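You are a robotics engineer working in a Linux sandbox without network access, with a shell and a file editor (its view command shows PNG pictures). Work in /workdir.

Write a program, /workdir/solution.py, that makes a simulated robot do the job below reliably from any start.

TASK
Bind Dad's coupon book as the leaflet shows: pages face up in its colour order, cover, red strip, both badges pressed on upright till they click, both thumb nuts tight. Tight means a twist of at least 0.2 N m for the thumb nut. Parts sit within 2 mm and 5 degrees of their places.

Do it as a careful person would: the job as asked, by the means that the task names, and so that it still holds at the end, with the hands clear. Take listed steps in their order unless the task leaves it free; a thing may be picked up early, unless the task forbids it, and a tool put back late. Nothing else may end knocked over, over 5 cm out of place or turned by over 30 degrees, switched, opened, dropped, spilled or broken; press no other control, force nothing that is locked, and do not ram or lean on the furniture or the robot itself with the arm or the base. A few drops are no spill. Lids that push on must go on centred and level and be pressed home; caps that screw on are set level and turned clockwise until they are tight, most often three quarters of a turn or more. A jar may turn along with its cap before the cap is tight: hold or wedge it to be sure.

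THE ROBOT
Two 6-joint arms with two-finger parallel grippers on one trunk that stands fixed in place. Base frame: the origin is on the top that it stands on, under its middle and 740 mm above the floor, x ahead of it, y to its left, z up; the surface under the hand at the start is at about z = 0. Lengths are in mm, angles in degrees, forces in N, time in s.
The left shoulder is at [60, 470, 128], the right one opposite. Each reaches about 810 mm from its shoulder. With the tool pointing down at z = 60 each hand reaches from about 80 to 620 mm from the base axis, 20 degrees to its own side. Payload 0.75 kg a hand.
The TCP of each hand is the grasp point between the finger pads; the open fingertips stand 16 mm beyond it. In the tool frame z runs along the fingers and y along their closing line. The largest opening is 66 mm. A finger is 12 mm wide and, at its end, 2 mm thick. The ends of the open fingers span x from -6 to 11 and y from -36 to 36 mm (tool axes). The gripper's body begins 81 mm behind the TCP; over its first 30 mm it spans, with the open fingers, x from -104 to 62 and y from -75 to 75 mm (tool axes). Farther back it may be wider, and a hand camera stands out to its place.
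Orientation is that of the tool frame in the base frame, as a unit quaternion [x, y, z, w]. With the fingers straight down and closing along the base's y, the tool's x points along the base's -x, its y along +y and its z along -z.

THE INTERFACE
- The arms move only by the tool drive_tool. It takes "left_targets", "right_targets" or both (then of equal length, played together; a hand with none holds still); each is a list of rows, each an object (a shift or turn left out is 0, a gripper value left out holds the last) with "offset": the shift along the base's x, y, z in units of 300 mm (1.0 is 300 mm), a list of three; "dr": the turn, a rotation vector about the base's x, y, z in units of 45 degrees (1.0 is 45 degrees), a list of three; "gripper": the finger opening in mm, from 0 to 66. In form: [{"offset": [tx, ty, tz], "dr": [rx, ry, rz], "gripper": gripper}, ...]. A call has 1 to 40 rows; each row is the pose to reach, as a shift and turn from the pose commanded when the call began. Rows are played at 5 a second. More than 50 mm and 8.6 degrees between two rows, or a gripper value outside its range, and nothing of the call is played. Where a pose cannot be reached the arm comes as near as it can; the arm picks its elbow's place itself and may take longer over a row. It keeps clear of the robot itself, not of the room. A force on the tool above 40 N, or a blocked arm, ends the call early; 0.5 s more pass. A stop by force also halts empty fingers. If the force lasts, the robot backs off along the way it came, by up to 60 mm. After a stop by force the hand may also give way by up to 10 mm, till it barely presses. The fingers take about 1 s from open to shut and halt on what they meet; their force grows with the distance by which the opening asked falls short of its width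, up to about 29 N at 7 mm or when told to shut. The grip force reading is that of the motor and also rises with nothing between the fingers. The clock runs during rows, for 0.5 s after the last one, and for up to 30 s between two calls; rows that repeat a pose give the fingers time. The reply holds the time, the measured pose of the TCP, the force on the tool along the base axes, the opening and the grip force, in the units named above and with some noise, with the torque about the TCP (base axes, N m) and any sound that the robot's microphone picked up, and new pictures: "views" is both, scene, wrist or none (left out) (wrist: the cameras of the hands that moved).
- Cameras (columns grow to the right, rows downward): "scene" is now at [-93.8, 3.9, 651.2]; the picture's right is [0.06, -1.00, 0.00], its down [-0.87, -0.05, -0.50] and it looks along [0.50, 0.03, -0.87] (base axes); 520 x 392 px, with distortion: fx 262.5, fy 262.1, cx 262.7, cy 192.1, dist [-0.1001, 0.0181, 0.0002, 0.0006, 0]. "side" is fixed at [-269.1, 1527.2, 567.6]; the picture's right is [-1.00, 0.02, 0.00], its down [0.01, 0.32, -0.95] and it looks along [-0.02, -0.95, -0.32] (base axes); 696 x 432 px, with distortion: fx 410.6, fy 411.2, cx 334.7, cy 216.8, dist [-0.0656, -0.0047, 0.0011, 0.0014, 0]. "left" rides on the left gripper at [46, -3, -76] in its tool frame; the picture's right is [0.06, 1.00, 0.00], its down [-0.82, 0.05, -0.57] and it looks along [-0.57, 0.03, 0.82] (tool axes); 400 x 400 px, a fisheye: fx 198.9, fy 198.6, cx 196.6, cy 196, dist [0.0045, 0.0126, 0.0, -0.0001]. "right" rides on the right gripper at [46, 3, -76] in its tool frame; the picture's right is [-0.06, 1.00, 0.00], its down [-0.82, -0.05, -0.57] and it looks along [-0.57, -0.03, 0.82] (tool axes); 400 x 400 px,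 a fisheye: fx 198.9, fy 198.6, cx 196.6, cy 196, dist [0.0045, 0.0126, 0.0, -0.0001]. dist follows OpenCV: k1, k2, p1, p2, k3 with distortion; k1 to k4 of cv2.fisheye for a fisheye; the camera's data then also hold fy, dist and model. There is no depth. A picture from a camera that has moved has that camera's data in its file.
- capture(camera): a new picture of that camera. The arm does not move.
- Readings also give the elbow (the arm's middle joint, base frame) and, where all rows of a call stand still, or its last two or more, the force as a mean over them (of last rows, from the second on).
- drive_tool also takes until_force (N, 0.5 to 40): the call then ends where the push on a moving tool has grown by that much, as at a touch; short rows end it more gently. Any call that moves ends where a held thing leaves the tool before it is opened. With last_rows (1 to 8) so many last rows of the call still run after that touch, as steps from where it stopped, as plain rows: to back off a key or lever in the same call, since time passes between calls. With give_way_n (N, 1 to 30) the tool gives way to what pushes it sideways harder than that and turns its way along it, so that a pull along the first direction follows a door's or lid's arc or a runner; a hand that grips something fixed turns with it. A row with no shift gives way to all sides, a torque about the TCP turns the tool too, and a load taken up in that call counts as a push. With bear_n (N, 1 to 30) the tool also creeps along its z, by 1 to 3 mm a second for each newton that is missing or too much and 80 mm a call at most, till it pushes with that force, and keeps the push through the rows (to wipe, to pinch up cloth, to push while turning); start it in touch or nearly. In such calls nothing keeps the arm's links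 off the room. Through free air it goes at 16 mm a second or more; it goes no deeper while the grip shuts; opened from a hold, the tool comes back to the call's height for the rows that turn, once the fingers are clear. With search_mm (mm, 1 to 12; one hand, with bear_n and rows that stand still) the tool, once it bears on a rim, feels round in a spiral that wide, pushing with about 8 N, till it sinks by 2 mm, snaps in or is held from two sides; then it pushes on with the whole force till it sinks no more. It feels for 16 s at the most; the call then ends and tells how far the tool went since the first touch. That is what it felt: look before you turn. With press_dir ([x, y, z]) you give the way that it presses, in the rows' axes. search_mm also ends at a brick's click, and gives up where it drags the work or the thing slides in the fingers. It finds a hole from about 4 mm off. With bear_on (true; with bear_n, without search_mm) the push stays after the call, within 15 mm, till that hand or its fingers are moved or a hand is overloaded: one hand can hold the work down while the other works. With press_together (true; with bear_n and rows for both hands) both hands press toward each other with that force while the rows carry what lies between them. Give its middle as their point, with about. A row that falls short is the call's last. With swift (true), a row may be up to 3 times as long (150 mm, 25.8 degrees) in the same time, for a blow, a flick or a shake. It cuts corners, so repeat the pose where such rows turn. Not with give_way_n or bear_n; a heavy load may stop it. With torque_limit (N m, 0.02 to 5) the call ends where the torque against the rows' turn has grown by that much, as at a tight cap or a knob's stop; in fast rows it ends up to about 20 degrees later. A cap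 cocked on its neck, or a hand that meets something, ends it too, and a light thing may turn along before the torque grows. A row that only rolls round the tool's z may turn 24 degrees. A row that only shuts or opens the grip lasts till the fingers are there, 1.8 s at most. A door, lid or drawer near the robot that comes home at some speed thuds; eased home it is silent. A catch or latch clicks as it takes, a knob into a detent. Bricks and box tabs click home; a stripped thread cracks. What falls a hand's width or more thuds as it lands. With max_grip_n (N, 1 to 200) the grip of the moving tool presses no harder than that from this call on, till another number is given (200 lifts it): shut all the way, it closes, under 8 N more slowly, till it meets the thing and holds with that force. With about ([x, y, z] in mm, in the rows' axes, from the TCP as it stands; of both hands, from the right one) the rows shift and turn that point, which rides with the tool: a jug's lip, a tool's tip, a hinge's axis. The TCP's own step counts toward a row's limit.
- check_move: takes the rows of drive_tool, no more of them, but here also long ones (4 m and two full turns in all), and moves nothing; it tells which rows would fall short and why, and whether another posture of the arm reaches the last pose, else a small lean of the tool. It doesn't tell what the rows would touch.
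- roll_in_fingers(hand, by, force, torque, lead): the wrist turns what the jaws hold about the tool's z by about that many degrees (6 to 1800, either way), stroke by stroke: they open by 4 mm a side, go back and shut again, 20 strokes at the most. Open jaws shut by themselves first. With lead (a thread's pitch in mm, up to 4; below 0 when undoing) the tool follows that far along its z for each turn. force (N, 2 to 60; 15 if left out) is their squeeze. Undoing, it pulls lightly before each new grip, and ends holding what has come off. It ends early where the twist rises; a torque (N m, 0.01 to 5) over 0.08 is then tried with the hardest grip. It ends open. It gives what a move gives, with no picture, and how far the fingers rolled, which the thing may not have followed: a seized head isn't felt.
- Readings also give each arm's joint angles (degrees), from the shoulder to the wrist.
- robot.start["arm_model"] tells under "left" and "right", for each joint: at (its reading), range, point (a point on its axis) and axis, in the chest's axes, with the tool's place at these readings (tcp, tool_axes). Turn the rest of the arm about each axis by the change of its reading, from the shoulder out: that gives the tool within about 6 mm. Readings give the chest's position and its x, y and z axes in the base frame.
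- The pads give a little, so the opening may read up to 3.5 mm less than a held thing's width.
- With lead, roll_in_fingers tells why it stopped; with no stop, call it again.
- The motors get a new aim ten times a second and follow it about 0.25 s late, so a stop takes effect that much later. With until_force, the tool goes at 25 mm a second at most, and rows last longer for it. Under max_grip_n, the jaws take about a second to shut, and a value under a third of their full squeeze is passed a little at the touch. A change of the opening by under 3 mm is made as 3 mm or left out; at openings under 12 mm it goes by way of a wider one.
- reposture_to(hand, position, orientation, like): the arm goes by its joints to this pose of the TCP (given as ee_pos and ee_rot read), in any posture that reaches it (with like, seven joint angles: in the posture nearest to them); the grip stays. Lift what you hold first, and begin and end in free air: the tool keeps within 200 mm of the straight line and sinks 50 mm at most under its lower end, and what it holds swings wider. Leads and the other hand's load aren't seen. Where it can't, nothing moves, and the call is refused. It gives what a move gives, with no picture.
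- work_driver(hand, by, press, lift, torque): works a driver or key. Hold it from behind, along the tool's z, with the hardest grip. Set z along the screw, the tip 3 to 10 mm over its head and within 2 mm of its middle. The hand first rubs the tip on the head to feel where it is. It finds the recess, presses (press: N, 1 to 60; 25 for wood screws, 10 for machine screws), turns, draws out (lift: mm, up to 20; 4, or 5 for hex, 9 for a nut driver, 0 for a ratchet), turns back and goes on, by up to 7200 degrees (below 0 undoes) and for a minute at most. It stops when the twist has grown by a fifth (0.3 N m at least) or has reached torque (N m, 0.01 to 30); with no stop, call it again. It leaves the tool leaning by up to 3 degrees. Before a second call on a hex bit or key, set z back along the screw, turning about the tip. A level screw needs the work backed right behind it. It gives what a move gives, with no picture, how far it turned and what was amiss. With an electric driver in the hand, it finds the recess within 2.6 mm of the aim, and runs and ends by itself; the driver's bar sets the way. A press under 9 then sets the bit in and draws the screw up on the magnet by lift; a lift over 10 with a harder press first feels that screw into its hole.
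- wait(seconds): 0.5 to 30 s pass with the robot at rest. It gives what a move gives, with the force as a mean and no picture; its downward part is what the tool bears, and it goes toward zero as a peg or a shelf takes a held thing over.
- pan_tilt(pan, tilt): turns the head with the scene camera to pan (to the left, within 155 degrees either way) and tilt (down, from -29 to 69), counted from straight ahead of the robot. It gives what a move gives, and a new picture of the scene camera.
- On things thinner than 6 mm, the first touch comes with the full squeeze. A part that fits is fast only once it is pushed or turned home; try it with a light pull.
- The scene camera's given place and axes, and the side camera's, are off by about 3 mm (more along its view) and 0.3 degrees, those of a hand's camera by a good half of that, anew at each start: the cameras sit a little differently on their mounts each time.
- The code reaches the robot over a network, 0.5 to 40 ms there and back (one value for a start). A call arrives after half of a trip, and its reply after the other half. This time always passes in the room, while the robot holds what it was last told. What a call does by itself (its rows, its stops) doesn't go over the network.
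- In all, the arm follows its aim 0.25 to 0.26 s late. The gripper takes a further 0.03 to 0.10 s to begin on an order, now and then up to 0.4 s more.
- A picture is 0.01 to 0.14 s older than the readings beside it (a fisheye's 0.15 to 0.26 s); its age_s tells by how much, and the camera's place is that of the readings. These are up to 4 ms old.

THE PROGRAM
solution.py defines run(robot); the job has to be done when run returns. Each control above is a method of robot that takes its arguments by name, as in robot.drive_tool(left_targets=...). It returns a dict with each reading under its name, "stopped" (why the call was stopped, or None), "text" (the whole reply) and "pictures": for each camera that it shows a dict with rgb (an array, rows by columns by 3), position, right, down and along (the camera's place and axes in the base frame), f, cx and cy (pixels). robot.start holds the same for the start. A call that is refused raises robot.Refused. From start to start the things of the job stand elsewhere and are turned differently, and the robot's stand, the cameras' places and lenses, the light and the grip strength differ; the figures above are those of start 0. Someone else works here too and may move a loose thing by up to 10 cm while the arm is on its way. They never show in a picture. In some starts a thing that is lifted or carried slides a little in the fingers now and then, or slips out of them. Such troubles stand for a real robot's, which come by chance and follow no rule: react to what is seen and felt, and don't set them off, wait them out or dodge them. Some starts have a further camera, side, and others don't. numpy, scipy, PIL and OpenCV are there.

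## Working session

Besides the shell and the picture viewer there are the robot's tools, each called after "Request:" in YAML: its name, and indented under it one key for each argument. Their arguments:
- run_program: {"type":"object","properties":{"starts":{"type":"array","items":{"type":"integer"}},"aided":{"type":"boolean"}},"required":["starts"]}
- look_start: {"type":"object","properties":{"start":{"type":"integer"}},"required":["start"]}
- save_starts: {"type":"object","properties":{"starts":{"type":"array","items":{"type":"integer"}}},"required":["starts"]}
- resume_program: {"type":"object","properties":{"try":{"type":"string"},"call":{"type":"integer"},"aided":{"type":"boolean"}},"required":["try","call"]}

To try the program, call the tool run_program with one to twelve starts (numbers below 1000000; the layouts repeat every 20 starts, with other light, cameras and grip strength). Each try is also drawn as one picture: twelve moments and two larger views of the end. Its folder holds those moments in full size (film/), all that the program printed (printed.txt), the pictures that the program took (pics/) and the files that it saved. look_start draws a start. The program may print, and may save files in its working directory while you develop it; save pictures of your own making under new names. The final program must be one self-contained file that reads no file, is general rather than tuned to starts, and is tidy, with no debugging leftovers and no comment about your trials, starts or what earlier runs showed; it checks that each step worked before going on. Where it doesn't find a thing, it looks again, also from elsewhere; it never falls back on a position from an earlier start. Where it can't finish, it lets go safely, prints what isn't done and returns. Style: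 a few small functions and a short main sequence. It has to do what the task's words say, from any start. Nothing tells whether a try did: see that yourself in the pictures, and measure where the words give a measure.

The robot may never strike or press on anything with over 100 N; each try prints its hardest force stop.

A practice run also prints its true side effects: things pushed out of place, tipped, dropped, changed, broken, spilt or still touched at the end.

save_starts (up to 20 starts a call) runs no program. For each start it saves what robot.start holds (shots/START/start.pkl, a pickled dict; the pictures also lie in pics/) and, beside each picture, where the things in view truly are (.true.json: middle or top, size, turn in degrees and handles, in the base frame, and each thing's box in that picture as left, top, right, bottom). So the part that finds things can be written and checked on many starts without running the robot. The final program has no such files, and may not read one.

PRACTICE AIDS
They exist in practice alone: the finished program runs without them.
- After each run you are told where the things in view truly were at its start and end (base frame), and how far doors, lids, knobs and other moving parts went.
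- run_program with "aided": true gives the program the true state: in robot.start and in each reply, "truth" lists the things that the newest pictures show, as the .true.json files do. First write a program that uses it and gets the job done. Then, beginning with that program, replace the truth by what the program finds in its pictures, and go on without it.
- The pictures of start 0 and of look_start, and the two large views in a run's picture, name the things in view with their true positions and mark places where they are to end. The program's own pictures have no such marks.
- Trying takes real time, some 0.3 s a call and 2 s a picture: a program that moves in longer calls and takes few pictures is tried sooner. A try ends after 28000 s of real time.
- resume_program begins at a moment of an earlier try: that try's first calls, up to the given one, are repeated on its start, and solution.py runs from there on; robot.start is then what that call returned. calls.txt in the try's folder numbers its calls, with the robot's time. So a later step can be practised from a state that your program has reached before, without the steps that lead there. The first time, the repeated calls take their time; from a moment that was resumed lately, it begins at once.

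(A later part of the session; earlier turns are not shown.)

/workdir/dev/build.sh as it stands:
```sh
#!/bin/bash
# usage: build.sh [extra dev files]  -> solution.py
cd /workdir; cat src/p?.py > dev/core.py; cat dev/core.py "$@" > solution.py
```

```bash
cd /workdir; cat src/p4.py
```

```text
# ----------------------------------------------------------- finding things

LYING = np.array([5, 5, 1, 0.3, 0.3, 10])       # leeway of a pose that is being refined
UNSURE = np.array([20, 20, 20, 6, 6, 10])
LEVEL = np.array([20, 20, 10, 0.3, 0.3, 10])
TABLE_MIDDLE, TABLE_REACH = (310, 0), (180, 560)
PADS = np.array([(x, y, 0) for x in (-6, -4, -2) for y in (-33, 33)])


def calibrate(arm, views, parts):
    """Fit the arm's errors so that its views agree on the parts and on the open fingertips."""
    sightings = []
    for view in views:
        for index, part in enumerate(parts):
            if norm(part.place[:2, 3] - view.camera[:2, 3]) < 240:
                share, place = refine(view, part, spot(view, part, part.place, 70), UNSURE)
                if share > 0.7:
                    sightings.append((trace(view, part, place, 2), index))
        view.clear[:] = 1
        sightings.append((Edges(view, arm.actual(view.joints), PADS, unit(PADS * (0, -1, 0)), "black", 12), None))

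    def errors(values):
        arm.errors = values[:24].reshape(4, 6)
        places = [part.place @ at(*shift) for part, shift in zip(parts, values[24:].reshape(-1, 4))]
        for view in views:
            view.camera = arm.camera(view.joints)
        return np.concatenate([edges.misses(arm.actual(edges.view.joints) if index is None else places[index])
                               for edges, index in sightings])

    spread = np.r_[ERROR_SPREAD.ravel(), (8, 8, 0.1, 3) * len(parts)]
    values = adjust(errors, 0 * spread, spread, (30, 20, 10, 5, 3, 2, 1, 1, 0.5, 0.5))
    fitting = abs(errors(values)) < 1
    note("cal", arm.hand, len(sightings), len(fitting), fitting.mean(), arm.errors.ravel())
    return fitting.sum() > 600 and fitting.mean() > 0.6


def tour(arm, parts):
    """Views of the arm's side of the table and of its middle, with the hand turned every way."""
    side = arm.side
    x, y = np.mean([part.place[:2, 3] for part in parts if part.place[1, 3] * side > 0], 0)
    for place in (at(x, y, 190), at(x, y, 100, 80 * side), at(260, 60 * side, 150, 70 * side),
                  at(280, 0, 120), at(300, 60 * side, 130, -90 * side),
                  at(x - 30, y - 50 * side, 140, -175 * side), at(x, y, 100, -80 * side)):
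        yield arm.look_from(place)


def head_view(robot):
    picture = robot.pan_tilt(pan=0, tilt=62)["pictures"]["scene"]
    return View(picture, camera_of(picture), np.ones(picture["rgb"].shape[:2], np.uint8))


def contrast(view, place):
    """How much print shows round a place."""
    return view.sample(view.pixels(carry(place, grid((30, 6), 1))))[0].std((0, 1)).sum()


def overview(view, parts):
    """Find the parts roughly. Of the two black ones, the cover is that with the print."""
    board, cover = (part for part in parts if part.colour == "black")
    for order in parts, parts[1:] + parts[:1]:
        view.clear[:] = 1
        for part in order:
            place = spot(view, part, at(*TABLE_MIDDLE, part.rest + part.thickness), TABLE_REACH)
            part.place = at(*place[:3, 3]) if part.small else place
            view.hide(part.corners(8))
            note("scene", part.name, part.place)
        if contrast(view, cover.place) > contrast(view, board.place):
            return


def survey(arms, parts):
    """Find the parts, and let each arm learn its errors from the sheets."""
    sheets = [part for part in parts if not part.small]
    for arm in arms:
        arm.park()
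    for arm in arms:
        for _ in range(3):
            overview(head_view(arm.robot), parts)
            learnt = calibrate(arm, list(tour(arm, sheets[1:])), sheets)
            arm.errors *= learnt
            arm.park()
            if learnt:
                break
        else:
            raise Trouble(f"the {arm.hand} hand's camera does not show the parts")


def sight(view, part, reach, spread):
    """Look for a part at and near its last place. If it shows clearly, note its place."""
    fits = []
    for guess in part.place, spot(view, part, part.place, reach):
        share, place = refine(view, part, guess, spread)
        rgb, clear = view.sample(view.pixels(carry(place, rim(0.8 * part.outline)[:1])))
        note("  see", part.name, (likeness(rgb, part.colour) * clear).mean(), share, place, gap(place, part.place))
        if share > 0.6 and (likeness(rgb, part.colour) * clear).sum() > -0.7 * clear.sum():
            fits.append((share, place))
    if fits:
        _, part.place = max(fits, key=lambda fit: fit[0])
    return bool(fits)


def right_way_round(views, part):
    """Of a sheet's pose and its half turn, that with the posts at the spine or the print below it."""
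    def evidence(view, place):
        if part.name == "back board":
            tips = np.vstack([grid(2, 1) + (*post, POST_TOP - 3) for post in POSTS])
            rgb, clear = view.sample(view.pixels(carry(place @ inv(part.seat), tips)))
            return ((likeness(rgb, "brass") + 1) * clear).mean()
        return contrast(view, place @ at(0, -17 - part.seat[1, 3]))

    note("  facing", [[round(float(evidence(view, place)), 2) for view in views] for place in (part.place, part.place @ at(yaw=180))])
    return max(part.place, part.place @ at(yaw=180), key=lambda place: sum(evidence(view, place) for view in views))


def glimpse(views, part):
    """Look for a small part by its colour alone. If it shows in all views alike, note its middle."""
    plain, last = replace(part, tint=(0, 0, 0), symmetry=1), at(*part.place[:3, 3])
    pixels = [view.pixels(spot(view, plain, last, 60)[:3, 3]) for view in views]

    def misses(shift):
        return np.ravel([view.pixels(last[:3, 3] + shift) for view in views]) - np.ravel(pixels)

    place = last @ at(*adjust(misses, np.zeros(3), (60, 60, 5), (50, 20, 10, 5, 5)))
    samples = [view.sample(view.pixels(carry(place, grid(7, 1)))) for view in views]
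    note("  glimpse", part.name, place[:3, 3], misses((place - last)[:3, 3]), np.array([(likeness(rgb, part.colour) * clear).mean() for rgb, clear in samples]))
    if seen := np.mean([likeness(rgb, part.colour) * clear for rgb, clear in samples]) > 0.3:
        part.place, part.upset = place, True
    return seen


def hub_up(view, nut):
    """Whether a slanting view shows the dark bore of a nut above its rim."""
    _, face = refine(view, replace(nut, mark=None), nut.place, LYING)
    low, high = (view.sample(view.pixels(carry(face @ at(z=z), grid(2, 1))))[0].mean() for z in (0, HUB))
    note("  hub", low, high)
    return high < low


def orient(arm, part, views, book):
    """Settle what a part's outline leaves open: which way round a sheet lies, which way up a nut."""
    if np.ptp(part.corners()[:, 2]) < 4:
        part.place = level(part.place)
    if not part.small and (part.name != "strip" or part in book.bound):
        part.place = right_way_round(views, part)
    part.upset = (part.colour == "brass" and part.place[2, 3] < POST_TOP - 3
                  and hub_up(arm.look_from(arm.handiest(part.place) @ at(-30, 0, 40)), part))
    if part.upset:
        part.place = at(*part.place[:3, 3]) @ at(z=-HUB)


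def measure(arm, part, book):
    """Measure a part's pose in two views that cross. Tells whether it was near its last place."""
    spread, views, sightings = LEVEL if part.small else UNSURE, [], []
    for yaw, shift in (90, 35), (0, 10), (45, 25), (135, 0):
        part.place = level(part.place)
        views.append(view := arm.look_from(arm.handiest(part.place @ at(yaw=yaw)) @ at(shift, 0, 55)))
        book.mask(view, part)
        if sight(view, part, 60, spread):
            sightings = sightings[-1:] + [trace(view, part, part.place, 2)]
        if len(sightings) == 2:
            def misses(six):
                return np.concatenate([edges.misses(part.place @ pose(six)) for edges in sightings])
            change = adjust(misses, np.zeros(6), spread, (10, 5, 2, 1, 0.5))
            note(" measured", part.name, np.mean(abs(misses(change)) < 1), (part.place @ pose(change))[:3, 3], yaw_of(part.place @ pose(change)), (part.place @ pose(change))[2, :2] * 57.3)
            if np.mean(abs(misses(change)) < 1) > (0.7 if part.small else 0.6):
                part.place = part.place @ pose(change)
                orient(arm, part, [edges.view for edges in sightings], book)
                return True
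    if book.bound and book.sheets[-1].colour == part.colour:
        for view in views:
            view.hide(book.sheets[-1].corners(3))
    return part.small and part in book.loose and glimpse(views, part)


def locate(arm, part, book):
    """Measure a part. If it has moved, look for it from higher up and with the head camera."""
    height = part.seat[2, 3] if part in book.bound else TRAY + part.thickness
    last = at(*part.place[:2, 3], height)
    others = book.loose if part in book.bound else book.loose + book.bound
    ruled_out = [other.corners(5) for other in others if other is not part]
    for attempt in range(6):
        scout = arm if arm.distance(part) < 640 else arm.other
        scout.other.park()
        found = measure(scout, part, book)
        arm.other.park()
        if found:
            return
        if attempt % 2:
            arm.park()
            view, near, reach = head_view(arm.robot), at(*TABLE_MIDDLE, height), np.add(TABLE_REACH, 60)
        else:
            view, near, reach = arm.look_from(arm.handiest(last @ at(z=170, yaw=30 * attempt))), last, 140
        for corners in ruled_out * (attempt != 2):
            view.hide(corners)
        part.place = spot(view, part, near, reach)
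        note("SEARCH", part.name, part.place)
        ruled_out.append(part.corners())
    part.place = last
    raise Trouble(f"the {part.name} is not to be seen")


def locate_book(arm, book):
    """Measure the book by its top sheet, or by its badges once both are on."""
    if len(book.fittings) < 2:
        return locate(arm, book.sheets[-1], book)
    star, heart = book.fittings[:2]
    for badge in star, heart:
        locate(arm, badge, book)
    x, y = gap(heart.place, star.place)[:2]
    middle = at(*(star.place + heart.place)[:3, 3] / 2, np.degrees(np.arctan2(y, x)))
    for part in book.bound:
        part.place = middle @ at(*-(star.seat + heart.seat)[:3, 3] / 2) @ part.seat
```

```bash
cd /workdir; cat src/p5.py; cat dev/x2.py
```

```text
# ---------------------------------------------------------------- handling

SHEET_IN_HAND = np.array([5, 2, 3, 2, 6, 2])
DISC_IN_HAND = np.array([1.5, 2, 2, 0.3, 0.3, 20])
STACKED = LYING * (1, 1, 0.3, 1, 1, 1)
NUDGES = np.vstack([(0, 0), rosette([0.6] * 3), -rosette([1] * 3), rosette([1.4] * 5)])
RUBS = (4, 0), (-4, 0), (0, 0), (0, 4), (0, -4), (0, 0)
TOUCHING = 11                   # N, as read with the joints' friction
SNUG, TIGHT = 0.1, 0.28         # N m, with a margin over the 0.2 that is asked
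STROKE, WRIST_END = 135, 155    # a stroke ends with the flats of a nut where they began


def close_on(arm, part, hand, depth):
    """Grip a part this far below its top, after a last look at where it is."""
    arm.move(hand @ at(z=10), gripper=part.gape)
    before = part.place
    if not sight(arm.look(), part, 10, LYING) or norm(gap(part.place, before)[:2]) > 8:
        raise Trouble(f"the {part.name} has moved")
    arm.settle(at(*gap(part.place, before)[:2], 8) @ hand, 1.2)
    top = hand[2, 3] + gap(part.place, before)[2]
    arm.sink(top - depth)
    arm.ease()
    if arm.place[2, 3] > top + 2:
        raise Trouble(f"something beside the {part.name} is in the way")
    arm.held = inv(arm.place) @ part.place
    arm.grip(0)
    note(" gripped", part.name, arm.opening, arm.held)
    if not holds(arm, part):
        raise Trouble(f"the fingers missed the {part.name}")


def holds(arm, part):
    return abs(arm.opening + 1.5 - part.width) < 3


def check_grip(arm, part, view, spread=None):
    """See how a part sits in the fingers. Tells whether it shows clearly there."""
    if arm.opening < 5:
        raise Trouble(f"the {part.name} has slipped out")
    if spread is None:
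        spread = DISC_IN_HAND if part.small else SHEET_IN_HAND
    share, place = refine(view, part, arm.place @ arm.held, spread)
    note("  held", part.name, share, inv(arm.place) @ place)
    if seen := share > 0.72:
        arm.held = inv(arm.place) @ place
    part.place = arm.place @ arm.held
    return seen


def pick(arm, part, seat, attempt):
    """Take a part with the hand turned so that it can reach the seat, and by another hold at each attempt."""
    if part.small:
        hold = at(yaw=135 - 45 * attempt - yaw_of(part.place) if attempt else 15)
    else:
        hold = at((0, 0, 16, -16)[attempt % 4])
    hold = min(hold, hold @ at(yaw=180),
               key=lambda hold: max(abs(arm.wrist(place @ hold)) for place in (part.place, seat)))
    hand = part.place @ hold @ at(1.5)
    on_rack = not part.small and abs(part.corners()[:, 2] - part.thickness - RACK).max() < 2.2
    arm.travel(at(z=40) @ hand)
    close_on(arm, part, hand, 9 if on_rack else max(6, part.thickness - 2.5))
    if part.small:
        check_grip(arm, part, arm.look(), LYING)
    arm.rise(25, 6)


def release(arm, part):
    arm.ease()
    part.place, arm.held = arm.place @ arm.held, None
    arm.grip(part.gape)
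    arm.rise(30, 6)


def lay(arm, part, place):
    """Set a held part down on the table or a tray."""
    arm.travel(at(z=15) @ place @ inv(arm.held))
    check_grip(arm, part, arm.look())
    arm.move(at(z=-1) @ place @ inv(arm.held), stride=3)
    release(arm, part)


def tumble(arm, part, yaw):
    """Take an upset part, tip it over, and set it down on the free table beside the trunk.

    Only there can the hand lean both ways, for a quarter turn. A part that the fingers
    get by its faces would turn like a wheel, so it is swung round for the next grip.
    """
    site = at(10, 200 * arm.side, part.width / 2)
    if norm(gap(part.place, site)[:2]) < 30:
        take = pose([0, 0, 0, 0, 38, 0]) @ at(z=-3)
    else:
        take = inv(part.place) @ arm.handiest(part.place @ at(yaw=yaw) @ at(3)) @ at(1.5, 0, -3)
    arm.travel(part.place @ take @ at(z=40), gripper=part.gape + 8)
    glimpse([arm.look()], part)
    arm.settle(at(z=25) @ part.place @ take, 1.5)
    arm.sink(part.place[2, 3] - 2)
    arm.ease()
    arm.grip(0)
    note(" took", part.name, arm.opening, gap(arm.place, part.place), arm.push)
    arm.rise(30, 6)
    if arm.opening > 5:
        leave = pose([0, 0, 0, 0, -52, 0]) if arm.opening > part.thickness + 2 else at(yaw=-90 * arm.side)
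        arm.travel(at(z=15) @ site @ leave @ at(z=-3))
        arm.sink(site[2, 3] - 2)
        arm.ease()
        arm.grip(part.gape + 8)
        arm.rise(30, 6)
        part.place = site


def turn_up(arm, part, book):
    """Measure a part, and tumble it until it lies face up."""
    for yaw in (90, -90, 0, 180) * 2:
        locate(arm, part, book)
        if not part.upset:
            return
        tumble(arm, part, yaw)
    raise Trouble(f"the {part.name} does not come face up")


def sight_seat(arm, part, book):
    """Look past the held part at the book, from across it. Gives the part's seat."""
    top, base = book.sheets[-1], book.under(part)
    arm.travel(arm.handiest(book.seat(top) @ inv(top.seat) @ at(z=66, yaw=90)) @ at(37))
    view = arm.look()
    if not check_grip(arm, part, view):
        raise Trouble(f"the {part.name} has shifted in the fingers")
    view.hide(part.corners(1))
    book.mask(view, top)
    if not sight(view, top, 20, STACKED):
        raise Trouble("the book has moved")
    if base is not top:
        view.hide(top.corners(3))
        _, base.place = refine(view, base, book.seat(base), STACKED)
        note("  base", _, gap(base.place, book.seat(base)))
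    return book.seat(part, base)


def thread(arm, part, book):
    """Lower the held part until its posts or its stud have entered it."""
    clicks = arm.clicks
    for nudge in NUDGES:
        seat = sight_seat(arm, part, book)
        if part.colour == "brass":
            seat, arm.held = arm.handiest(seat), at(*arm.held[:3, 3])
        hand = seat @ at(*nudge, part.travel) @ inv(arm.held)
        arm.move(at(z=13) @ hand)
        arm.settle(at(z=1.5) @ hand, 0.5)
        arm.sink(hand[2, 3] - 7.5)
        seen = check_grip(arm, part, arm.look())
        note(" PROBE", part.name, part.lift(seat) - part.travel, gap(part.place, seat @ at(*nudge, part.travel)))
        entered = seen and part.lift(seat) < max(part.travel - 4.5, 1)
        if arm.clicks > clicks or entered and part.askew(seat) < 2.2:
            return
        arm.rise(20)
    raise Trouble(f"the {part.name} does not go on")


def press(arm, place, force, rubs=()):
    """Press on a place with the shut fingers, and rub it to and fro. Tells whether it clicked."""
    place, clicks = arm.handiest(level(place)), arm.clicks
    arm.travel(place @ at(z=20), gripper=0)
    arm.settle(place @ at(z=6), 1.2)
    arm.sink(place[2, 3])
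    arm.bear(force)
    arm.move(*(at(*rub) @ arm.actual(arm.goal) for rub in rubs), stride=1.5)
    arm.ease()
    arm.rise(30, 6)
    return arm.clicks > clicks


# ------------------------------------------------------------------- steps

def lay_board(arm, board, book):
    """Lay the back board where both hands reach it."""
    lay(arm, board, book.seat(board))


def slip_on(arm, part, book):
    """Thread a leaf or a nut, lower it as far as it goes, and let it go."""
    thread(arm, part, book)
    arm.sink(book.sheets[-1].place[2, 3] + 1.5)
    release(arm, part)
    part.place = book.seat(part)


def flatten(arm, leaf, book):
    """If a leaf hangs on the posts, rub it down."""
    for attempt in range(6):
        note(" LIFT", leaf.name, leaf.lift(book.seat(leaf)), gap(leaf.place, book.seat(leaf)))
        if leaf.lift(book.seat(leaf)) < 1.6 + 0.3 * attempt:
            return
        press(arm, leaf.place @ at(0, 18 - leaf.seat[1, 3]), TOUCHING, RUBS)
        leaf.place[2, 3] = book.seat(leaf)[2, 3]
        locate(arm, leaf, book)
    raise Trouble(f"the {leaf.name} does not lie flat")


def add_badge(arm, badge, book):
    """Set a badge upright on its stud, and press it on."""
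    clicks = arm.clicks
    thread(arm, badge, book)
    for force in 17, 23, 28:
        if arm.clicks == clicks:
            arm.bear(force)
    release(arm, badge)
    badge.clicked = arm.clicks > clicks
    note(" PRESSED", badge.clicked)


def click_home(arm, badge, book):
    """Press on a badge that has not clicked yet."""
    for force in 28, 32, 35:
        badge.clicked = badge.clicked or press(arm, badge.place, force)
    if not badge.clicked:
        raise Trouble(f"the {badge.name} does not click")


def steady(arm, badge, away):
    """Hold the book down by a badge, with the hand leaning away from the other one."""
    x, y = 1.2 * away + (0, arm.side)
    lean = at(yaw=np.degrees(np.arctan2(y, x))) @ pose([0, 0, 0, 0, 42, 0])
    arm.move(*(at(*badge.place[:3, 3]) @ lean @ at(z=back) for back in (120, 35)), gripper=66)
    arm.learn(0.7)
    if not sight(arm.look(), badge, 25, LEVEL * (1, 1, 1, 5, 5, 1)):
        raise Trouble("the book has moved")
    arm.move(at(z=7) @ at(*badge.place[:3, 3]) @ lean, stride=5, gripper=0)
    arm.sink(badge.place[2, 3] - 15)
    arm.bear(TOUCHING)
    note("  steadied", gap(arm.place, badge.place), arm.joints)


def stroke(arm, nut, joints):
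    """Give a nut one stroke of the wrist, in small steps once it resists. Tells whether it got tight."""
    arm.stay(joints)
    arm.grip(0)
    turned, torques = 0, [0]
    while turned < STROKE:
        step = min(15 if torques[-1] < SNUG else 5, STROKE - turned)
        arm.twist(step)
        torques.append(arm.resistance)
        turned += step
        if sum(torque > TIGHT for torque in torques) == 2:
            note("  twisted", np.array(torques[1:]), arm.opening, arm.place[:3, 3], arm.reply[arm.hand + "_ft_force"], arm.reply[arm.other.hand + "_ee_pos"], arm.reply[arm.other.hand + "_ft_force"])
            return True
    note("  twisted", np.array(torques[1:]), arm.opening, arm.place[:3, 3], arm.reply[arm.hand + "_ft_force"], arm.reply[arm.other.hand + "_ee_pos"], arm.reply[arm.other.hand + "_ft_force"])
    arm.grip(nut.gape)
    arm.roll(-STROKE)
    return False


def screw(arm, nut, badge):
    """Give a nut a few strokes while the other hand holds the book. Tells whether it got tight."""
    x, y = away = unit(gap(badge.place, nut.place)[:2])
    clear = at(*nut.place[:3, 3], np.degrees(np.arctan2(-y, -x)))   # the gripper's bulk faces away
    start = np.clip(arm.wrist(clear) + STROKE / 2, STROKE - WRIST_END, WRIST_END)
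    close_on(arm, nut, clear @ at(yaw=start - arm.wrist(clear)), 7)
    joints = arm.joints
    try:
        steady(arm.other, badge, away)
        return any(stroke(arm, nut, joints) for _ in range(6))
    finally:
        release(arm, nut)
        arm.other.move(*(at(z=12) @ arm.other.place @ at(z=back) for back in (0, 100)), stride=10)
        arm.other.park()


def tighten(arm, nut, book):
    """Screw a nut down until it is tight, and still is at a fresh grip."""
    badge = next(part for part in book.fittings if part.seat[0, 3] * nut.seat[0, 3] < 0)
    tight = []
    for _ in range(7):
        tight.append(screw(arm, nut, badge))
        if tight[-2:] == [True, True]:
            print(f"{nut.name}: tight at {arm.resistance:.2f} N m")
            return
        locate(arm, nut, book)
    raise Trouble(f"the {nut.name} does not get tight")


def seated(part, book):
    """Whether a part is on its posts or stud, and the right way round."""
    seat = book.seat(part)
    note(" SEATED?", part.name, gap(part.place, seat))
    entered = part.clicked or part.lift(seat) < part.travel - 2
    return entered and not part.upset and norm(gap(part.place, seat)[:2]) < 7 and part.askew(seat) < 5


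def let_go(arm, part, origin):
    """After trouble, lay back what the hand holds in the air, and get clear."""
    with suppress(Trouble):
        if arm.held is not None and holds(arm, part) and (arm.place @ arm.held)[2, 3] - part.thickness > 42:
            lay(arm, part, origin)
    if arm.held is not None:
        release(arm, part)
        part.place[2, 3] = RACK + part.thickness


def fit(arms, part, book, add, fasten):
    """Add a part to the book, see that it sits in its place, and fasten it."""
    origin = part.place
    for attempt in range(9):
        arm = min(arms, key=lambda arm: arm.distance(part) - 60 * (arm.parked and attempt > 2))
        note("=====", part.name, arm.hand, arm.reply["clock"])
        try:
            arm.other.park()
            turn_up(arm, part, book)
            if apart := norm(gap(part.place, book.seat(part) @ inv(part.seat))[:2]) > 90:
                origin = part.place
            if book.bound and (apart or part.small):
                locate_book(arm, book)
            if not (seated(part, book) or part.clicked):
                pick(arm, part, book.seat(part), attempt)
                add(arm, part, book)
                locate(arm, part, book)
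            if seated(part, book):
                return fasten and fasten(arm, part, book)
        except Trouble as trouble:
            print(f"{part.name}: {trouble}")
            let_go(arm, part, origin)
    raise Trouble(f"the {part.name} does not get into its place")


def run(robot):
    left, right = arms = Arm(robot, "left"), Arm(robot, "right")
    left.other, right.other = right, left
    board, leaves, badges, nuts = make_parts()
    loose = [board, *leaves, *badges, *nuts]
    try:
        survey(arms, loose)
        book = Book(loose)
        for parts, add, fasten in (([board], lay_board, None), (leaves, slip_on, flatten),
                                   (badges, add_badge, click_home), (nuts, slip_on, tighten)):
            for part in parts:
                checkpoint(arms, book)
                fit(arms, part, book, add, fasten)
                book.bound.append(loose.pop(0))
        print("The book is bound.")
    except (Trouble, robot.Refused) as trouble:
        print(f"Not done: {', '.join(part.name for part in loose)} ({trouble}).")
    for arm in arms:
        with suppress(Trouble):
            arm.park()


RNG = []; DROPS = {}; NOW = [None]
_play, _travel, _fit, _locate, _tighten = Arm.play, Arm.travel, fit, locate, tighten
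def travel(self, target, **o):
    if not RNG: RNG.append(np.random.default_rng(int(self.robot.start['pictures']['left']['rgb'].sum())))
    self.drop = self.held is not None and DROPS.get(NOW[0].name, 0) < 1 + NOW[0].small and RNG[0].random() < (0.8 if NOW[0].width < 30 else 0.3)
    return _travel(self, target, **o)
def play(self, path, **o):
    if getattr(self, 'drop', False) and len(path) > 9:
        self.drop = False; DROPS[NOW[0].name] = DROPS.get(NOW[0].name, 0) + 1
        k = RNG[0].integers(3, len(path) - 2)
        _play(self, path[:k], **o); _play(self, path[k:k + 3], gripper=min(66, self.opening + 10))
        note('DROP', self.place[:3, 3]); self.grip(0)
        raise Trouble('let fall')
    self.drop = False
    return _play(self, path, **o)
Arm.play, Arm.travel = play, travel
def fit(arms, part, *a):
    NOW[0] = part; return _fit(arms, part, *a)
def locate(arm, part, book):
    _locate(arm, part, book)
    key = 'thumb nut' if 'nut' in part.name else 'page' if 'page' in part.name else 'front' if part.name == 'cover' else part.name
    T = arm.reply.get('truth') or []; T = T if isinstance(T, list) else T['things']
    T = sorted([t for t in T if key in t['name']], key=lambda t: norm(np.array(t['centre']) - part.place[:3, 3]))
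    if part is NOW[0]: note('TRUTH', part.name, part.upset, part.place[:3, 3], [[t[k] for k in ('centre', 'tilt', 'yaw')] for t in T[:1]])
def tighten(arm, nut, book):
    if arm.side < 0 and RNG[0].random() < 0.25:
        arm.park(); arm = arm.other; locate_book(arm, book); locate(arm, nut, book)
    if arm.side > 0: note('LEFT TIGHTEN'); _tighten(arm, nut, book)
```

```bash
cd /workdir; cat src/p2.py; ls runs | tail -30; cat dev/hook.py dev/n.sh
```

```text
# ------------------------------------------------------------------ vision

# log(red / green), log(blue / green) and log(brightness) of things, plain and with sheen
COLOURS = {
    "red": [(1.05, 0.03, 4.2), (0.84, 0, 4.4), (0.5, 0.05, 4.85)],
    "orange": [(0.47, -0.78, 4.6), (0.42, -0.58, 4.95)],
    "yellow": [(0.11, -0.95, 4.7), (0.1, -0.58, 5.2)],
    "green": [(-0.55, -0.6, 4.5), (-0.36, -0.38, 4.9)],
    "blue": [(-0.62, 0.4, 4.8), (-0.4, 0.33, 5.1)],
    "white": [(-0.02, 0.06, 4.9), (-0.02, 0.06, 5.25)],
    "black": [(-0.02, 0.08, 3.8), (0, 0.1, 4.3)],
    "brass": [(0.23, -0.82, 4.1), (0.17, -0.77, 4.9)],
    "mat": [(-0.25, -0.07, 4.35), (-0.18, -0.05, 4.85)],
    "wood": [(0.12, -0.22, 4.2), (0.08, -0.14, 4.9), (0.25, -0.36, 4.7)],
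}
LOOK_ALIKES = {"brass": ["yellow", "orange"], "yellow": ["brass"], "orange": ["brass"], "black": ["white"]}
TABLE_EDGE, LEAFLET = -70, 515      # parts are looked for between these, not among the printed ones


def likeness(rgb, colour):
    """From 1 where pixels clearly have this colour to -1 where they clearly have another."""
    log = np.log(np.maximum(rgb, 0) + 10)
    tone = np.stack([log[..., 0] - log[..., 1], log[..., 2] - log[..., 1], log.mean(-1)], -1)
    own, other = (np.min([norm((tone - sample) * (1, 1, 0.3), axis=-1)
                          for name in names for sample in COLOURS[name]], 0)
                  for names in ([colour], set(COLOURS) - {colour, *LOOK_ALIKES.get(colour, [])}))
    return np.clip(3 * (other - own) / (other + own), -1, 1)


@dataclass
class View:
    """A picture, the pose of its camera, and which of its pixels show the room."""
    picture: dict
    camera: np.ndarray
    clear: np.ndarray
    joints: np.ndarray = None

    def pixels(self, points):
        return project(self.picture, carry(inv(self.camera), points))

    def sample(self, pixels):
        u, v = np.moveaxis(pixels.astype(np.float32), -1, 0)
        return (cv2.remap(self.picture["rgb"].astype(np.float32), u, v, cv2.INTER_CUBIC),
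                cv2.remap(self.clear, u, v, cv2.INTER_NEAREST))

    def hide(self, corners):
        cv2.fillConvexPoly(self.clear, cv2.convexHull(self.pixels(corners).round().astype(np.int32)), 0)


def project(picture, points):
    """Pixels of points that are given in the camera's frame."""
    off_axis, k = norm(points[..., :2], axis=-1, keepdims=True) + 1e-9, picture["dist"]
    r = np.arctan2(off_axis, points[..., 2:])
    if picture["model"] != "fisheye":
        r = np.tan(r)
    bent = points[..., :2] / off_axis * (r + k[0] * r ** 3 + k[1] * r ** 5)
    return bent * (picture["f"], picture["fy"]) + (picture["cx"], picture["cy"])


def camera_of(picture):
    axes = np.array([picture["right"], picture["down"], picture["along"]]).T
    return pose([*picture["position"], *Rotation.from_matrix(axes).as_rotvec(degrees=True)])


def grid(reach, step):
    """Points that cover a square or rectangle round the origin, as rows and columns."""
    x, y = np.meshgrid(*(np.arange(-n, n + 1) * step for n in np.broadcast_to(reach, 2) // step))
    return np.stack([x, y, 0 * x], -1)


def stencil(polygon, yaw, reach, step):
    """How much of each cell of a grid a turned polygon covers."""
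    cells = 2 * (reach // step) + 1
    fine = np.zeros((cells * 5,) * 2, np.float32)
    corners = polygon @ at(yaw=yaw)[:2, :2].T * 5 / step + len(fine) // 2
    cv2.fillPoly(fine, [corners.round().astype(np.int32)], 1)
    return cv2.resize(fine, (cells, cells), interpolation=cv2.INTER_AREA)


def spot(view, part, near, reach):
    """The rough pose of what looks most like the part within reach of a pose."""
    step, half = (1, 18) if part.small else (2, 90)
    points, inner = grid(np.add(reach, half), step), slice(half // step, -half // step)
    rgb, clear = view.sample(view.pixels(carry(near, points)))
    ahead = carry(near, points)[..., 0]
    clear[(ahead < TABLE_EDGE) | (ahead > LEAFLET)] = 0
    colour = (likeness(rgb, part.colour) * clear).astype(np.float32)
    if part.small:
        shade = (np.log(rgb[10:-10, 10:-10].clip(0) + 10) @ part.tint).astype(np.float32)
    matches = []
    for yaw in np.arange(-part.symmetry / 2, part.symmetry / 2, 12 if part.small else 3):
        inside = stencil(part.outline, yaw, half, step)
        beside = (cv2.dilate(inside, np.ones((13, 13))) - inside) * (grid(half, step) @ at(yaw=yaw)[:3, 1] > 0)
        scores = np.minimum(*(cv2.matchTemplate(colour, inside / inside.sum() - side / side.sum(), cv2.TM_CCORR)
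                              for side in (beside, np.flip(beside)))) / 2
        if part.small:
            mark = stencil(part.mark, yaw, half - 10, step)
            shape = cv2.matchTemplate(shade, mark, cv2.TM_CCOEFF_NORMED)
            strength = cv2.matchTemplate(shade, mark, cv2.TM_CCOEFF) / mark.sum()
            scores = (scores + np.minimum(shape, 6 * strength) * clear[inner, inner]) / 2
        _, score, _, (column, row) = cv2.minMaxLoc(scores)
        matches.append((score, *points[inner, inner][row, column], yaw))
    return near @ at(*max(matches)[1:])


def rim(polygon):
    """Points along a polygon, equally many on each side, and its outward direction at each."""
    points, outward, count = [], [], 120 // len(polygon)
    for start, side in zip(polygon, np.roll(polygon, -1, 0) - polygon):
        shares = np.linspace(0, 1, min(count, int(norm(side) / 2) + 1) + 2)[1:-1]
        points += [(*(start + side * share), 0) for share in shares]
        outward += [(side[1], -side[0], 0)] * len(shares)
    return np.array(points), unit(np.array(outward))


class Edges:
    """Where the edges of a thing truly run, looked for across the expected ones by reach pixels.

    A good edge is sharp, is no thin printed line, and is where the thing's colour ends.
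    """

    def __init__(self, view, place, points, outward, colour, reach):
        pixels = view.pixels(carry(place, points))
        along = unit(view.pixels(carry(place, points + np.cross(outward, (0, 0, 0.1)))) - pixels)
        across, steps = along[:, ::-1] * (1, -1), np.arange(-reach - 5, reach + 5, 0.25)
        path = pixels[:, None] + across[:, None] * steps[:, None]
        rgb, clear = zip(*(view.sample(path + along[:, None] * side) for side in (-1, 0, 1)))
        rgb, clear = np.mean(rgb, 0), np.all(clear, 0)
        sharp = norm(fall(rgb, 3, 3), axis=2)
        lasting = np.minimum(norm(fall(rgb, 10, 10), axis=2), norm(fall(rgb, 5, 8 + reach), axis=2))
        like = likeness(rgb, colour)
        merit = (np.tanh(np.minimum(sharp, lasting) / 30)
                 + 0.4 * np.minimum(fall(like, 5, 5), fall(like, 5, 8 + reach)))
        before, after = np.roll(sharp, 1, 1), np.roll(sharp, -1, 1)
        peaks = (sharp > np.maximum(before, after)) & (merit > 0.3) & (abs(steps) <= reach) & clear
        exact = np.where(peaks, steps + (after - before) / (2 * sharp - before - after).clip(1e-6) / 8, 100)
        found = exact[np.arange(len(points)), (100 * peaks + merit - 0.7 * (steps / reach) ** 2).argmax(1)]
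        shown = clear[:, abs(steps) <= 3].all(1)
        self.view, self.points, self.across = view, points[shown], across[shown]
        self.pixels = (pixels + across * found[:, None])[shown]

    def misses(self, place):
        """By how many pixels the edges of the thing at this place miss those that were found."""
        return ((self.view.pixels(carry(place, self.points)) - self.pixels) * self.across).sum(1)


def fall(rows, behind, ahead):
    return np.roll(rows, behind, 1) - np.roll(rows, -ahead, 1)


def trace(view, part, place, reach):
    """The part's edges that show crisply: its mark, and its rim where the side below is hidden."""
    points, outward = rim(part.outline)
    far = (((inv(place) @ view.camera)[:3, 3] - points) * outward).sum(1) < 0
    edges = [(points[far], outward[far])] + ([rim(part.mark[::-1])] if part.small else [])
    return Edges(view, place, *np.concatenate(edges, 1), part.colour, reach)


def refine(view, part, guess, spread):
    """Fit the part's edges to the picture. Gives the share of them that fit, and the pose."""
    fits = []
    for reaches in (4, 3, 2), (12, 8, 4, 2):
        change = np.zeros(6)
        for reach in reaches:
            edges = trace(view, part, guess @ pose(change), reach)
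            change = adjust(lambda six: edges.misses(guess @ pose(six)),
                            change, spread, (reach / 2, reach / 4, reach / 6))
        place = guess @ pose(change)
        fits.append(((abs(edges.misses(place)) < 1).sum() / max(len(edges.points), 30), place))
    return max(fits, key=lambda fit: fit[0])


031_start76
031_start77
031_start79
032_start80
032_start82
032_start85
032_start87
032_start88
032_start89
032_start91
032_start92
032_start93
032_start95
032_start97
032_start98
033_start91
034_start69
034_start80
034_start87
034_start89
034_start92
034_start93
035_start101
035_start103
035_start104
035_start106
035_start110
035_start114
035_start116
035_start119


import pickle, traceback
np.set_printoptions(precision=2, suppress=True, linewidth=200)
LOG = []; NOTES = []; CHECK = {}; KNOWN = ['', 'clock', 'chest position', 'chest axes', 'head pan, tilt', 'truth', 'pictures', 'text', 'stopped', 'stops so far']
def note(*a):
    NOTES.append(' '.join(str(x) for x in [len(LOG), *[gap(x, np.eye(4)) if getattr(x, "shape", 0) == (4, 4) else round(float(x), 2) if isinstance(x, (float, np.floating)) else x for x in a]]))
_print = print
def print(*a):
    note('PRINT', *a)
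    if 'let fall' not in a[0]: _print(*[str(x)[:100] for x in a])
def checkpoint(arms, book):
    L = lambda a: None if a is None else np.round(a, 6).tolist()
    CHECK[len(book.bound)] = dict(call=len(LOG), bound=len(book.bound), site=L(book.site), places=[L(p.place) for p in book.bound + book.loose],
        arms=[{k: L(getattr(a, k)) for k in ('errors', 'mount', 'drag', 'lead', 'goal', 'aim')} for a in arms])
    note('CHECKPOINT', len(book.bound))
FITS = []; _refine = refine
def refine(view, part, guess, spread):
    out = _refine(view, part, guess, spread)
    FITS.append((len(LOG), dict(picture=view.picture, camera=view.camera.copy(), clear=np.packbits(view.clear), joints=view.joints), part.name, guess, spread, out)); return out
class Spy:
    def __init__(s, robot): s.robot, s.start, s.Refused = robot, robot.start, robot.Refused
    def __getattr__(s, name):
        def call(**kw):
            r = getattr(s.robot, name)(**kw); LOG.append((name, kw, r))
            if r['stopped']: note('STOPPED', r['stopped'])
            for l in r['text'].split('\n'):
                if l.split(':')[0] not in KNOWN and not l.startswith(('left_', 'right_', 'stopped')) and 'picture' not in l and 'joints allow' not in l: note('TEXT', l[:300])
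            return r
        return call
def slim():
    for _, _, r in LOG:
        for p in r['pictures'].values(): p['rgb'] = cv2.imencode('.jpg', p['rgb'], [1, 97])[1]
_run = run
def run(robot):
    try: _run(Spy(robot))
    except Exception: note(traceback.format_exc()); _print(traceback.format_exc()[-400:])
    finally:
        slim(); pickle.dump((robot.start, LOG, FITS), open('log.pkl', 'wb')); pickle.dump(CHECK, open('check.pkl', 'wb')); open('notes.txt', 'w').write('\n'.join(NOTES) + '\n')
#!/bin/bash
# n.sh RUN first last [exclude]
awk -v a=$2 -v b=$3 '$1>=a && $1<=b' runs/$1/notes.txt | grep -v "${4:-settle}" | python3 -c "
import sys,re
last=None
for l in sys.stdin:
    l=re.sub(r'-?\d+\.\d*',lambda m:('%g'%(round(float(m[0]),1 if abs(float(m[0]))>1 else 2)+0)),l); l=re.sub(r' +',' ',l).replace('[ ','[').replace(' ]',']').replace('thumb ','').strip()
    if ' see ' in l: l=l[:l.index(']')+1]
    print(l[:140])"
```

```bash
cd /workdir; for r in runs/035_*; do echo "== $r"; grep -v "let fall" $r/printed.txt | uniq -c | cut -c1-170 | head -14; done
```

```text
== runs/035_start101
      1 back board: stopped in row 14 (right hand): the held thing left the tool
      1 red page: stopped in row 7 (left hand): the held thing left the tool
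      1 red page: the left hand does not come to rest where it should
      1 red page: [245.   1.  71.] is out of the right arm's reach
      1 red page: the left hand does not come to rest where it should
      1 red page: [229.   1.  71.] is out of the right arm's reach
      1 red page: the left hand does not come to rest where it should
      1 red page: [245.   1.  71.] is out of the right arm's reach
      1 red page: the left hand does not come to rest where it should
      1 Not done: red page, orange page, yellow page, green page, blue page, white page, cover, strip, star 
== runs/035_start103
      1 white page: the fingers missed the white page
      1 strip: [259. -36.  70.] is out of the left arm's reach
      1 strip: the strip has moved
      1 strip: the fingers missed the strip
      5 strip: the strip has moved
      1 Not done: strip, star badge, heart badge, first thumb nut, second thumb nut (the strip does not get 
== runs/035_start104
      7 heart badge: the heart badge is not to be seen
      1 Not done: heart badge, first thumb nut, second thumb nut (the heart badge does not get into its plac
== runs/035_start106
      1 star badge: [231.  96.  70.] is out of the right arm's reach
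      1 first thumb nut: the book has moved
      1 first thumb nut: the first thumb nut has moved
      1 first thumb nut: stopped in row 13 (left hand): the force on the tool passed its limit at 47 N (the 
      1 first thumb nut: stopped in row 5 (left hand): the force on the tool passed its limit at 48 N (the r
      2 first thumb nut: the first thumb nut is not to be seen
      1 first thumb nut: stopped in row 10 (left hand): the force on the tool passed its limit at 44 N (the 
      1 first thumb nut: the first thumb nut is not to be seen
      1 Not done: first thumb nut, second thumb nut (the first thumb nut does not get into its place).
== runs/035_start110
      1 back board: stopped in row 5 (left hand): the held thing left the tool
      1 orange page: stopped in row 14 (left hand): the held thing left the tool
      1 heart badge: stopped in row 6 (right hand): the held thing left the tool
      6 heart badge: the heart badge is not to be seen
      1 Not done: heart badge, first thumb nut, second thumb nut (the heart badge does not get into its plac
== runs/035_start114
      2 first thumb nut: the fingers missed the first thumb nut
      1 first thumb nut: stopped in row 3 (left hand): the held thing left the tool
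      1 second thumb nut: the right hand does not come to rest where it should
      1 second thumb nut: stopped in row 5 (right hand): the held thing left the tool
      1 second thumb nut: the fingers missed the second thumb nut
      1 second thumb nut: the second thumb nut has shifted in the fingers
      1 second thumb nut: the right hand does not come to rest where it should
      1 second thumb nut: the second thumb nut has moved
      3 second thumb nut: the right hand does not come to rest where it should
      1 Not done: second thumb nut (the second thumb nut does not get into its place).
== runs/035_start116
      1 orange page: something beside the orange page is in the way
      2 orange page: the orange page is not to be seen
      1 first thumb nut: the book has moved
      9 second thumb nut: the right hand does not come to rest where it should
      1 Not done: second thumb nut (the second thumb nut does not get into its place).
== runs/035_start119
      1 star badge: the star badge has shifted in the fingers
      1 heart badge: the heart badge has moved
      1 heart badge: [386.  32.  70.] is out of the right arm's reach
      1 heart badge: the heart badge has shifted in the fingers
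      1 first thumb nut: tight at 0.48 N m
      1 second thumb nut: [381. -13. 128.] is out of the right arm's reach
      1 second thumb nut: [382. -13. 128.] is out of the right arm's reach
      1 The book is bound.
```

```bash
cd /workdir; grep -n "does not come to rest" runs/035_start116/notes.txt | head -3; L=$(grep -n "does not come to rest" runs/035_start116/notes.txt | head -1 | cut -d: -f1); sed -n "$((L-22)),$((L))p" runs/035_start116/notes.txt | cut -c1-170; echo; L=$(grep -n "does not come to rest" runs/035_start114/notes.txt | head -1 | cut -d: -f1); sed -n "$((L-16)),$((L))p" runs/035_start114/notes.txt | cut -c1-170; echo; L=$(grep -n "does not come to rest" runs/035_start101/notes.txt | head -1 | cut -d: -f1); sed -n "$((L-18)),$((L))p" runs/035_start101/notes.txt | cut -c1-170
```

```text
1088:1067 PRINT second thumb nut: the right hand does not come to rest where it should
1122:1097 PRINT second thumb nut: the right hand does not come to rest where it should
1156:1127 PRINT second thumb nut: the right hand does not come to rest where it should
1047   see star badge 1.0 0.98 [ 207.94    5.11   36.8    -0.      0.   -106.09] [ 0.57  0.51 -0.27  0.    0.   -1.22]
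1047  measured star badge 0.99 [207.41   4.59  38.43] -105.37 [-0. -0.]
1049   see heart badge 1.0 1.0 [ 103.84   33.76   34.9    -0.     -0.   -105.38] [-0.42 -1.03 -1.05 -0.    0.    1.1 ]
1049   see heart badge 1.0 1.0 [ 103.84   33.75   34.93   -0.     -0.   -105.43] [-0.42 -1.04 -1.03 -0.    0.    1.05]
1051   see heart badge 1.0 1.0 [ 104.65   35.28   32.52   -0.01   -0.   -106.18] [ 0.81  1.52 -2.39 -0.01  0.   -0.8 ]
1051   see heart badge 1.0 1.0 [ 104.65   35.29   32.49   -0.01   -0.   -105.99] [ 0.81  1.52 -2.41 -0.01  0.   -0.61]
1051  measured heart badge 1.0 [103.8   33.74  36.57] -105.27 [ 0.03 -0.  ]
1051  SEATED? second thumb nut [ 249.83 -158.6   -29.02   -0.     -0.   -164.52]
1054   see second thumb nut 1.0 1.0 [ 354.2  -157.79   18.53    0.     -0.     -0.41] [ 0.74  0.26  0.05  0.   -0.   -0.17]
1054   see second thumb nut 1.0 1.0 [ 354.21 -157.79   18.51    0.     -0.     -0.87] [ 0.76  0.27  0.03  0.   -0.   -0.63]
1056    settle [ 16.63  20.62 -59.09  -2.82   3.38  -1.39]
1057    settle [ 16.71  19.85 -59.41  -3.12   2.99  -0.24]
1058    settle [ 18.5   19.28 -59.1   -3.02   3.1    0.11]
1059    settle [ 16.78  20.07 -58.5   -3.02   3.11  -0.12]
1060    settle [ 17.99  19.09 -58.93  -3.36   3.07  -0.01]
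1061    settle [ 18.07  18.79 -59.44  -3.38   3.18  -0.01]
1062    settle [ 18.    18.79 -59.54  -3.36   3.06   0.22]
1063    settle [ 17.29  19.77 -58.91  -3.02   3.11  -0.24]
1064    settle [ 17.84  19.24 -58.21  -3.11   2.87  -0.01]
1065    settle [ 18.03  18.92 -59.42  -3.24   2.96   0.22]
1066    settle [ 18.2   18.51 -59.03  -3.25   3.08   0.11]
1067    settle [ 16.63  19.33 -58.83  -3.16   3.32  -0.23]
1067 PRINT second thumb nut: the right hand does not come to rest where it should

1126  measured heart badge 1.0 [193.84  11.59  37.47] -96.03 [ 0.02 -0.  ]
1126  SEATED? second thumb nut [  39.64 -153.55  -27.77   -0.     -0.   -165.82]
1129   see second thumb nut 1.0 1.0 [ 239.66 -174.86   20.32   -0.     -0.      8.62] [-0.02 -0.18  0.07 -0.   -0.   -0.24]
1129   see second thumb nut 1.0 1.0 [ 239.66 -174.87   20.31   -0.     -0.      7.98] [-0.02 -0.19  0.07 -0.   -0.   -0.88]
1131    settle [  0.94   1.54 -10.48   0.02  -0.19  -0.2 ]
1132    settle [ 0.99  2.5  -4.06  0.91 -0.58 -0.09]
1133    settle [ 1.73  3.62 -2.55  0.93 -0.7   0.13]
1134    settle [ 0.49  3.67 -1.68  1.16 -0.66 -0.09]
1135    settle [ 2.05  2.63 -3.55  0.96 -0.81  0.13]
1136    settle [ 1.96  2.63 -2.65  0.96 -0.81  0.02]
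1137    settle [ 2.55  2.84 -2.56  1.02 -0.55 -0.09]
1138    settle [ 3.16  3.69 -1.47  1.16 -0.64  0.13]
1139    settle [ 2.63  3.57 -1.96  1.07 -0.79 -0.1 ]
1140    settle [ 1.81  3.61 -2.39  1.25 -0.5  -0.09]
1141    settle [ 1.5   3.42 -0.79  1.3  -0.74 -0.21]
1142    settle [ 1.28  3.38 -2.68  1.16 -0.65 -0.09]
1142 PRINT second thumb nut: the right hand does not come to rest where it should

131  measured red page 0.78 [230.47   2.41  30.4 ] 179.44 [-0.46 38.79]
131   facing [[93.34, 85.13], [16.48, 10.23]]
131 TRUTH red page False [230.47   2.41  30.4 ] [[[225.0, -1.0, 29.0], 43, 179.0]]
131  SEATED? red page [ -7.36   1.98  19.98 -42.61  -0.29  -0.86]
134   see red page 0.99 0.96 [229.53   1.9   31.39  -0.18  65.08 167.12] [-0.94 -0.51  0.98  0.05  0.11 -0.01]
134   see red page 1.0 0.96 [229.54   1.93  31.47  -0.08  65.1  167.14] [-0.93 -0.48  1.06  0.05  0.19 -0.01]
136    settle [ -7.72 -10.94   0.19  -2.53   1.07  -1.4 ]
137    settle [-2.82 -9.11  8.22 -3.35  0.4  -0.89]
138    settle [-1.77 -9.09  8.21 -3.01  0.28 -0.6 ]
139    settle [-1.57 -7.97  7.1  -3.24  0.38 -0.63]
140    settle [-1.55 -9.    8.04 -3.45  0.18 -0.8 ]
141    settle [-1.7  -8.79  7.53 -3.34 -0.07 -0.83]
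142    settle [ -2.33 -10.02   9.05  -3.36   0.08  -0.77]
143    settle [ -3.28 -10.43   8.64  -3.36   0.06  -1.13]
144    settle [-3.34 -9.93  8.83 -3.36  0.32 -1.1 ]
145    settle [-1.12 -8.57  7.11 -3.24  0.12 -0.66]
146    settle [-2.93 -9.39  7.75 -3.34 -0.24 -0.64]
147    settle [ -1.63 -10.11   8.64  -3.25   0.13  -0.66]
147 PRINT red page: the left hand does not come to rest where it should
```

```bash
cd /workdir; cat dev/show.py dev/resume.py; ls runs/035_start116 dev; df -h . | tail -1
```

```text
from off import *
import sys,os
def load(r):
    S,L,M=pickle.load(open(f'runs/{r}/log.pkl','rb'))
    for _,_,q in L:
        for p in q['pictures'].values():
            if p['rgb'].ndim<3: p['rgb']=cv2.imdecode(p['rgb'],1)
    return S,L,M
def view_of(d):
    sh=d['picture']['rgb'].shape[:2]; return View(d['picture'],d['camera'],np.unpackbits(d['clear']).reshape(sh),d['joints'])
b,l,g,n=make_parts(); PP={p.name:p for p in [b]+l+g+n}
if __name__=='__main__':
    S,L,M=load(sys.argv[1]); ims=[]; k=float(os.environ.get('K',1.3))
    for i in map(int,sys.argv[2:]):
        im=None
        while not L[i-1][2]["pictures"]: i+=1
        for m in M:
            if m[0]==i: im=draw(view_of(m[1]),PP[m[2]],m[5][1],k,im)
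        if im is None: im=cv2.resize(list(L[i-1][2]['pictures'].values())[0]['rgb'],(round(400*k),)*2)
        im=im[:int(310*k)].copy(); cv2.putText(im,str(i),(5,20),0,.7,(255,255,0)); ims.append(im)
    c=min(len(ims),int(4/k)); ims+=[ims[0]*0]*(-len(ims)%c)
    save([ims[i:i+c] for i in range(0,len(ims),c)])
# resume.py RUN K [extra]: build a solution.py that goes on from checkpoint K of RUN; prints the call number
import sys,pickle,subprocess
run,k=sys.argv[1],int(sys.argv[2]); c=pickle.load(open(f'runs/{run}/check.pkl','rb'))[k]
subprocess.run(['dev/build.sh',*sys.argv[3:],'dev/hook.py'])
total=int(open(f'runs/{run}/calls.txt').read().split('\n')[-2].split()[0]); own=len(pickle.load(open(f'runs/{run}/log.pkl','rb'))[1])
s=open('solution.py').read()
s=s.replace('''        survey(arms, loose)
        book = Book(loose)
''','''        book = restore(arms, loose)
''').replace("                checkpoint(arms, book)\n","                if part in book.bound: continue\n                checkpoint(arms, book)\n")
s=s.replace("    try: _run(Spy","    for h in ('left', 'right'): robot.start['pictures'].setdefault(h, dict(right=[1,0,0], down=[0,1,0], along=[0,0,1], position=[0,0,0]))\n    try: _run(Spy")
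s+=f'''
STATE = {c!r}
def restore(arms, loose):
    for a, d in zip(arms, STATE['arms']):
        for k, v in d.items(): setattr(a, k, np.array(v))
    for p, place in zip(loose, STATE['places']): p.place = np.array(place)
    book = Book(loose); book.site = np.array(STATE['site'])
    for _ in range(STATE['bound']): book.bound.append(loose.pop(0))
    return book
'''
open('solution.py','w').write(s); print('resume at call',total-own+c['call'])
dev:
E.pkl
a1.py
a10.py
a11.py
a2.py
a3.pkl
a3.py
a4.py
a5.py
a6.py
a7.py
a8.py
a9.py
aim.py
arm0.py
b1.py
ba.pkl
build.sh
cal0.pkl
cal1.pkl
cal2.pkl
cal3.pkl
core.py
crop.py
e1.py
e2.py
e3.py
ed.py
final.sh
heads.pkl
hook.py
kin.py
leafstat.py
lifts.py
meas.pkl
mont.py
moved.py
n.sh
nutt.py
off.py
old
ov.py
ov2.py
p2_old.py
pics.py
replay.py
resume.py
retwist.py
rolls.sh
sheet.py
show.py
slips.py
st.py
state.py
t1.py
t10.py
t11.py
t12.py
t13.py
t14.py
t15.py
t16.py
t17.py
t18.py
t19.py
t2.py
t20.py
t21.py
t22.py
t23.py
t24.py
t25.py
t26.py
t27.py
t28.py
t29.py
t3.py
t30.py
t31.py
t32.py
t33.py
t34.py
t35.py
t4.py
t5.py
t6.py
t7.py
t8.py
t9.py
tr.py
tt.py
tw.py
v2.py
vis.py
x1.py
x2.py
x3.py
x4.py
x5.py
x6.py
x7.py
x8.py
x9.py
yaws.py

runs/035_start116:
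calls.txt
check.pkl
film
film.png
log.pkl
notes.txt
pics
printed.txt
solution.py
/dev/vda        252G  4.4G   77G   6% /
```

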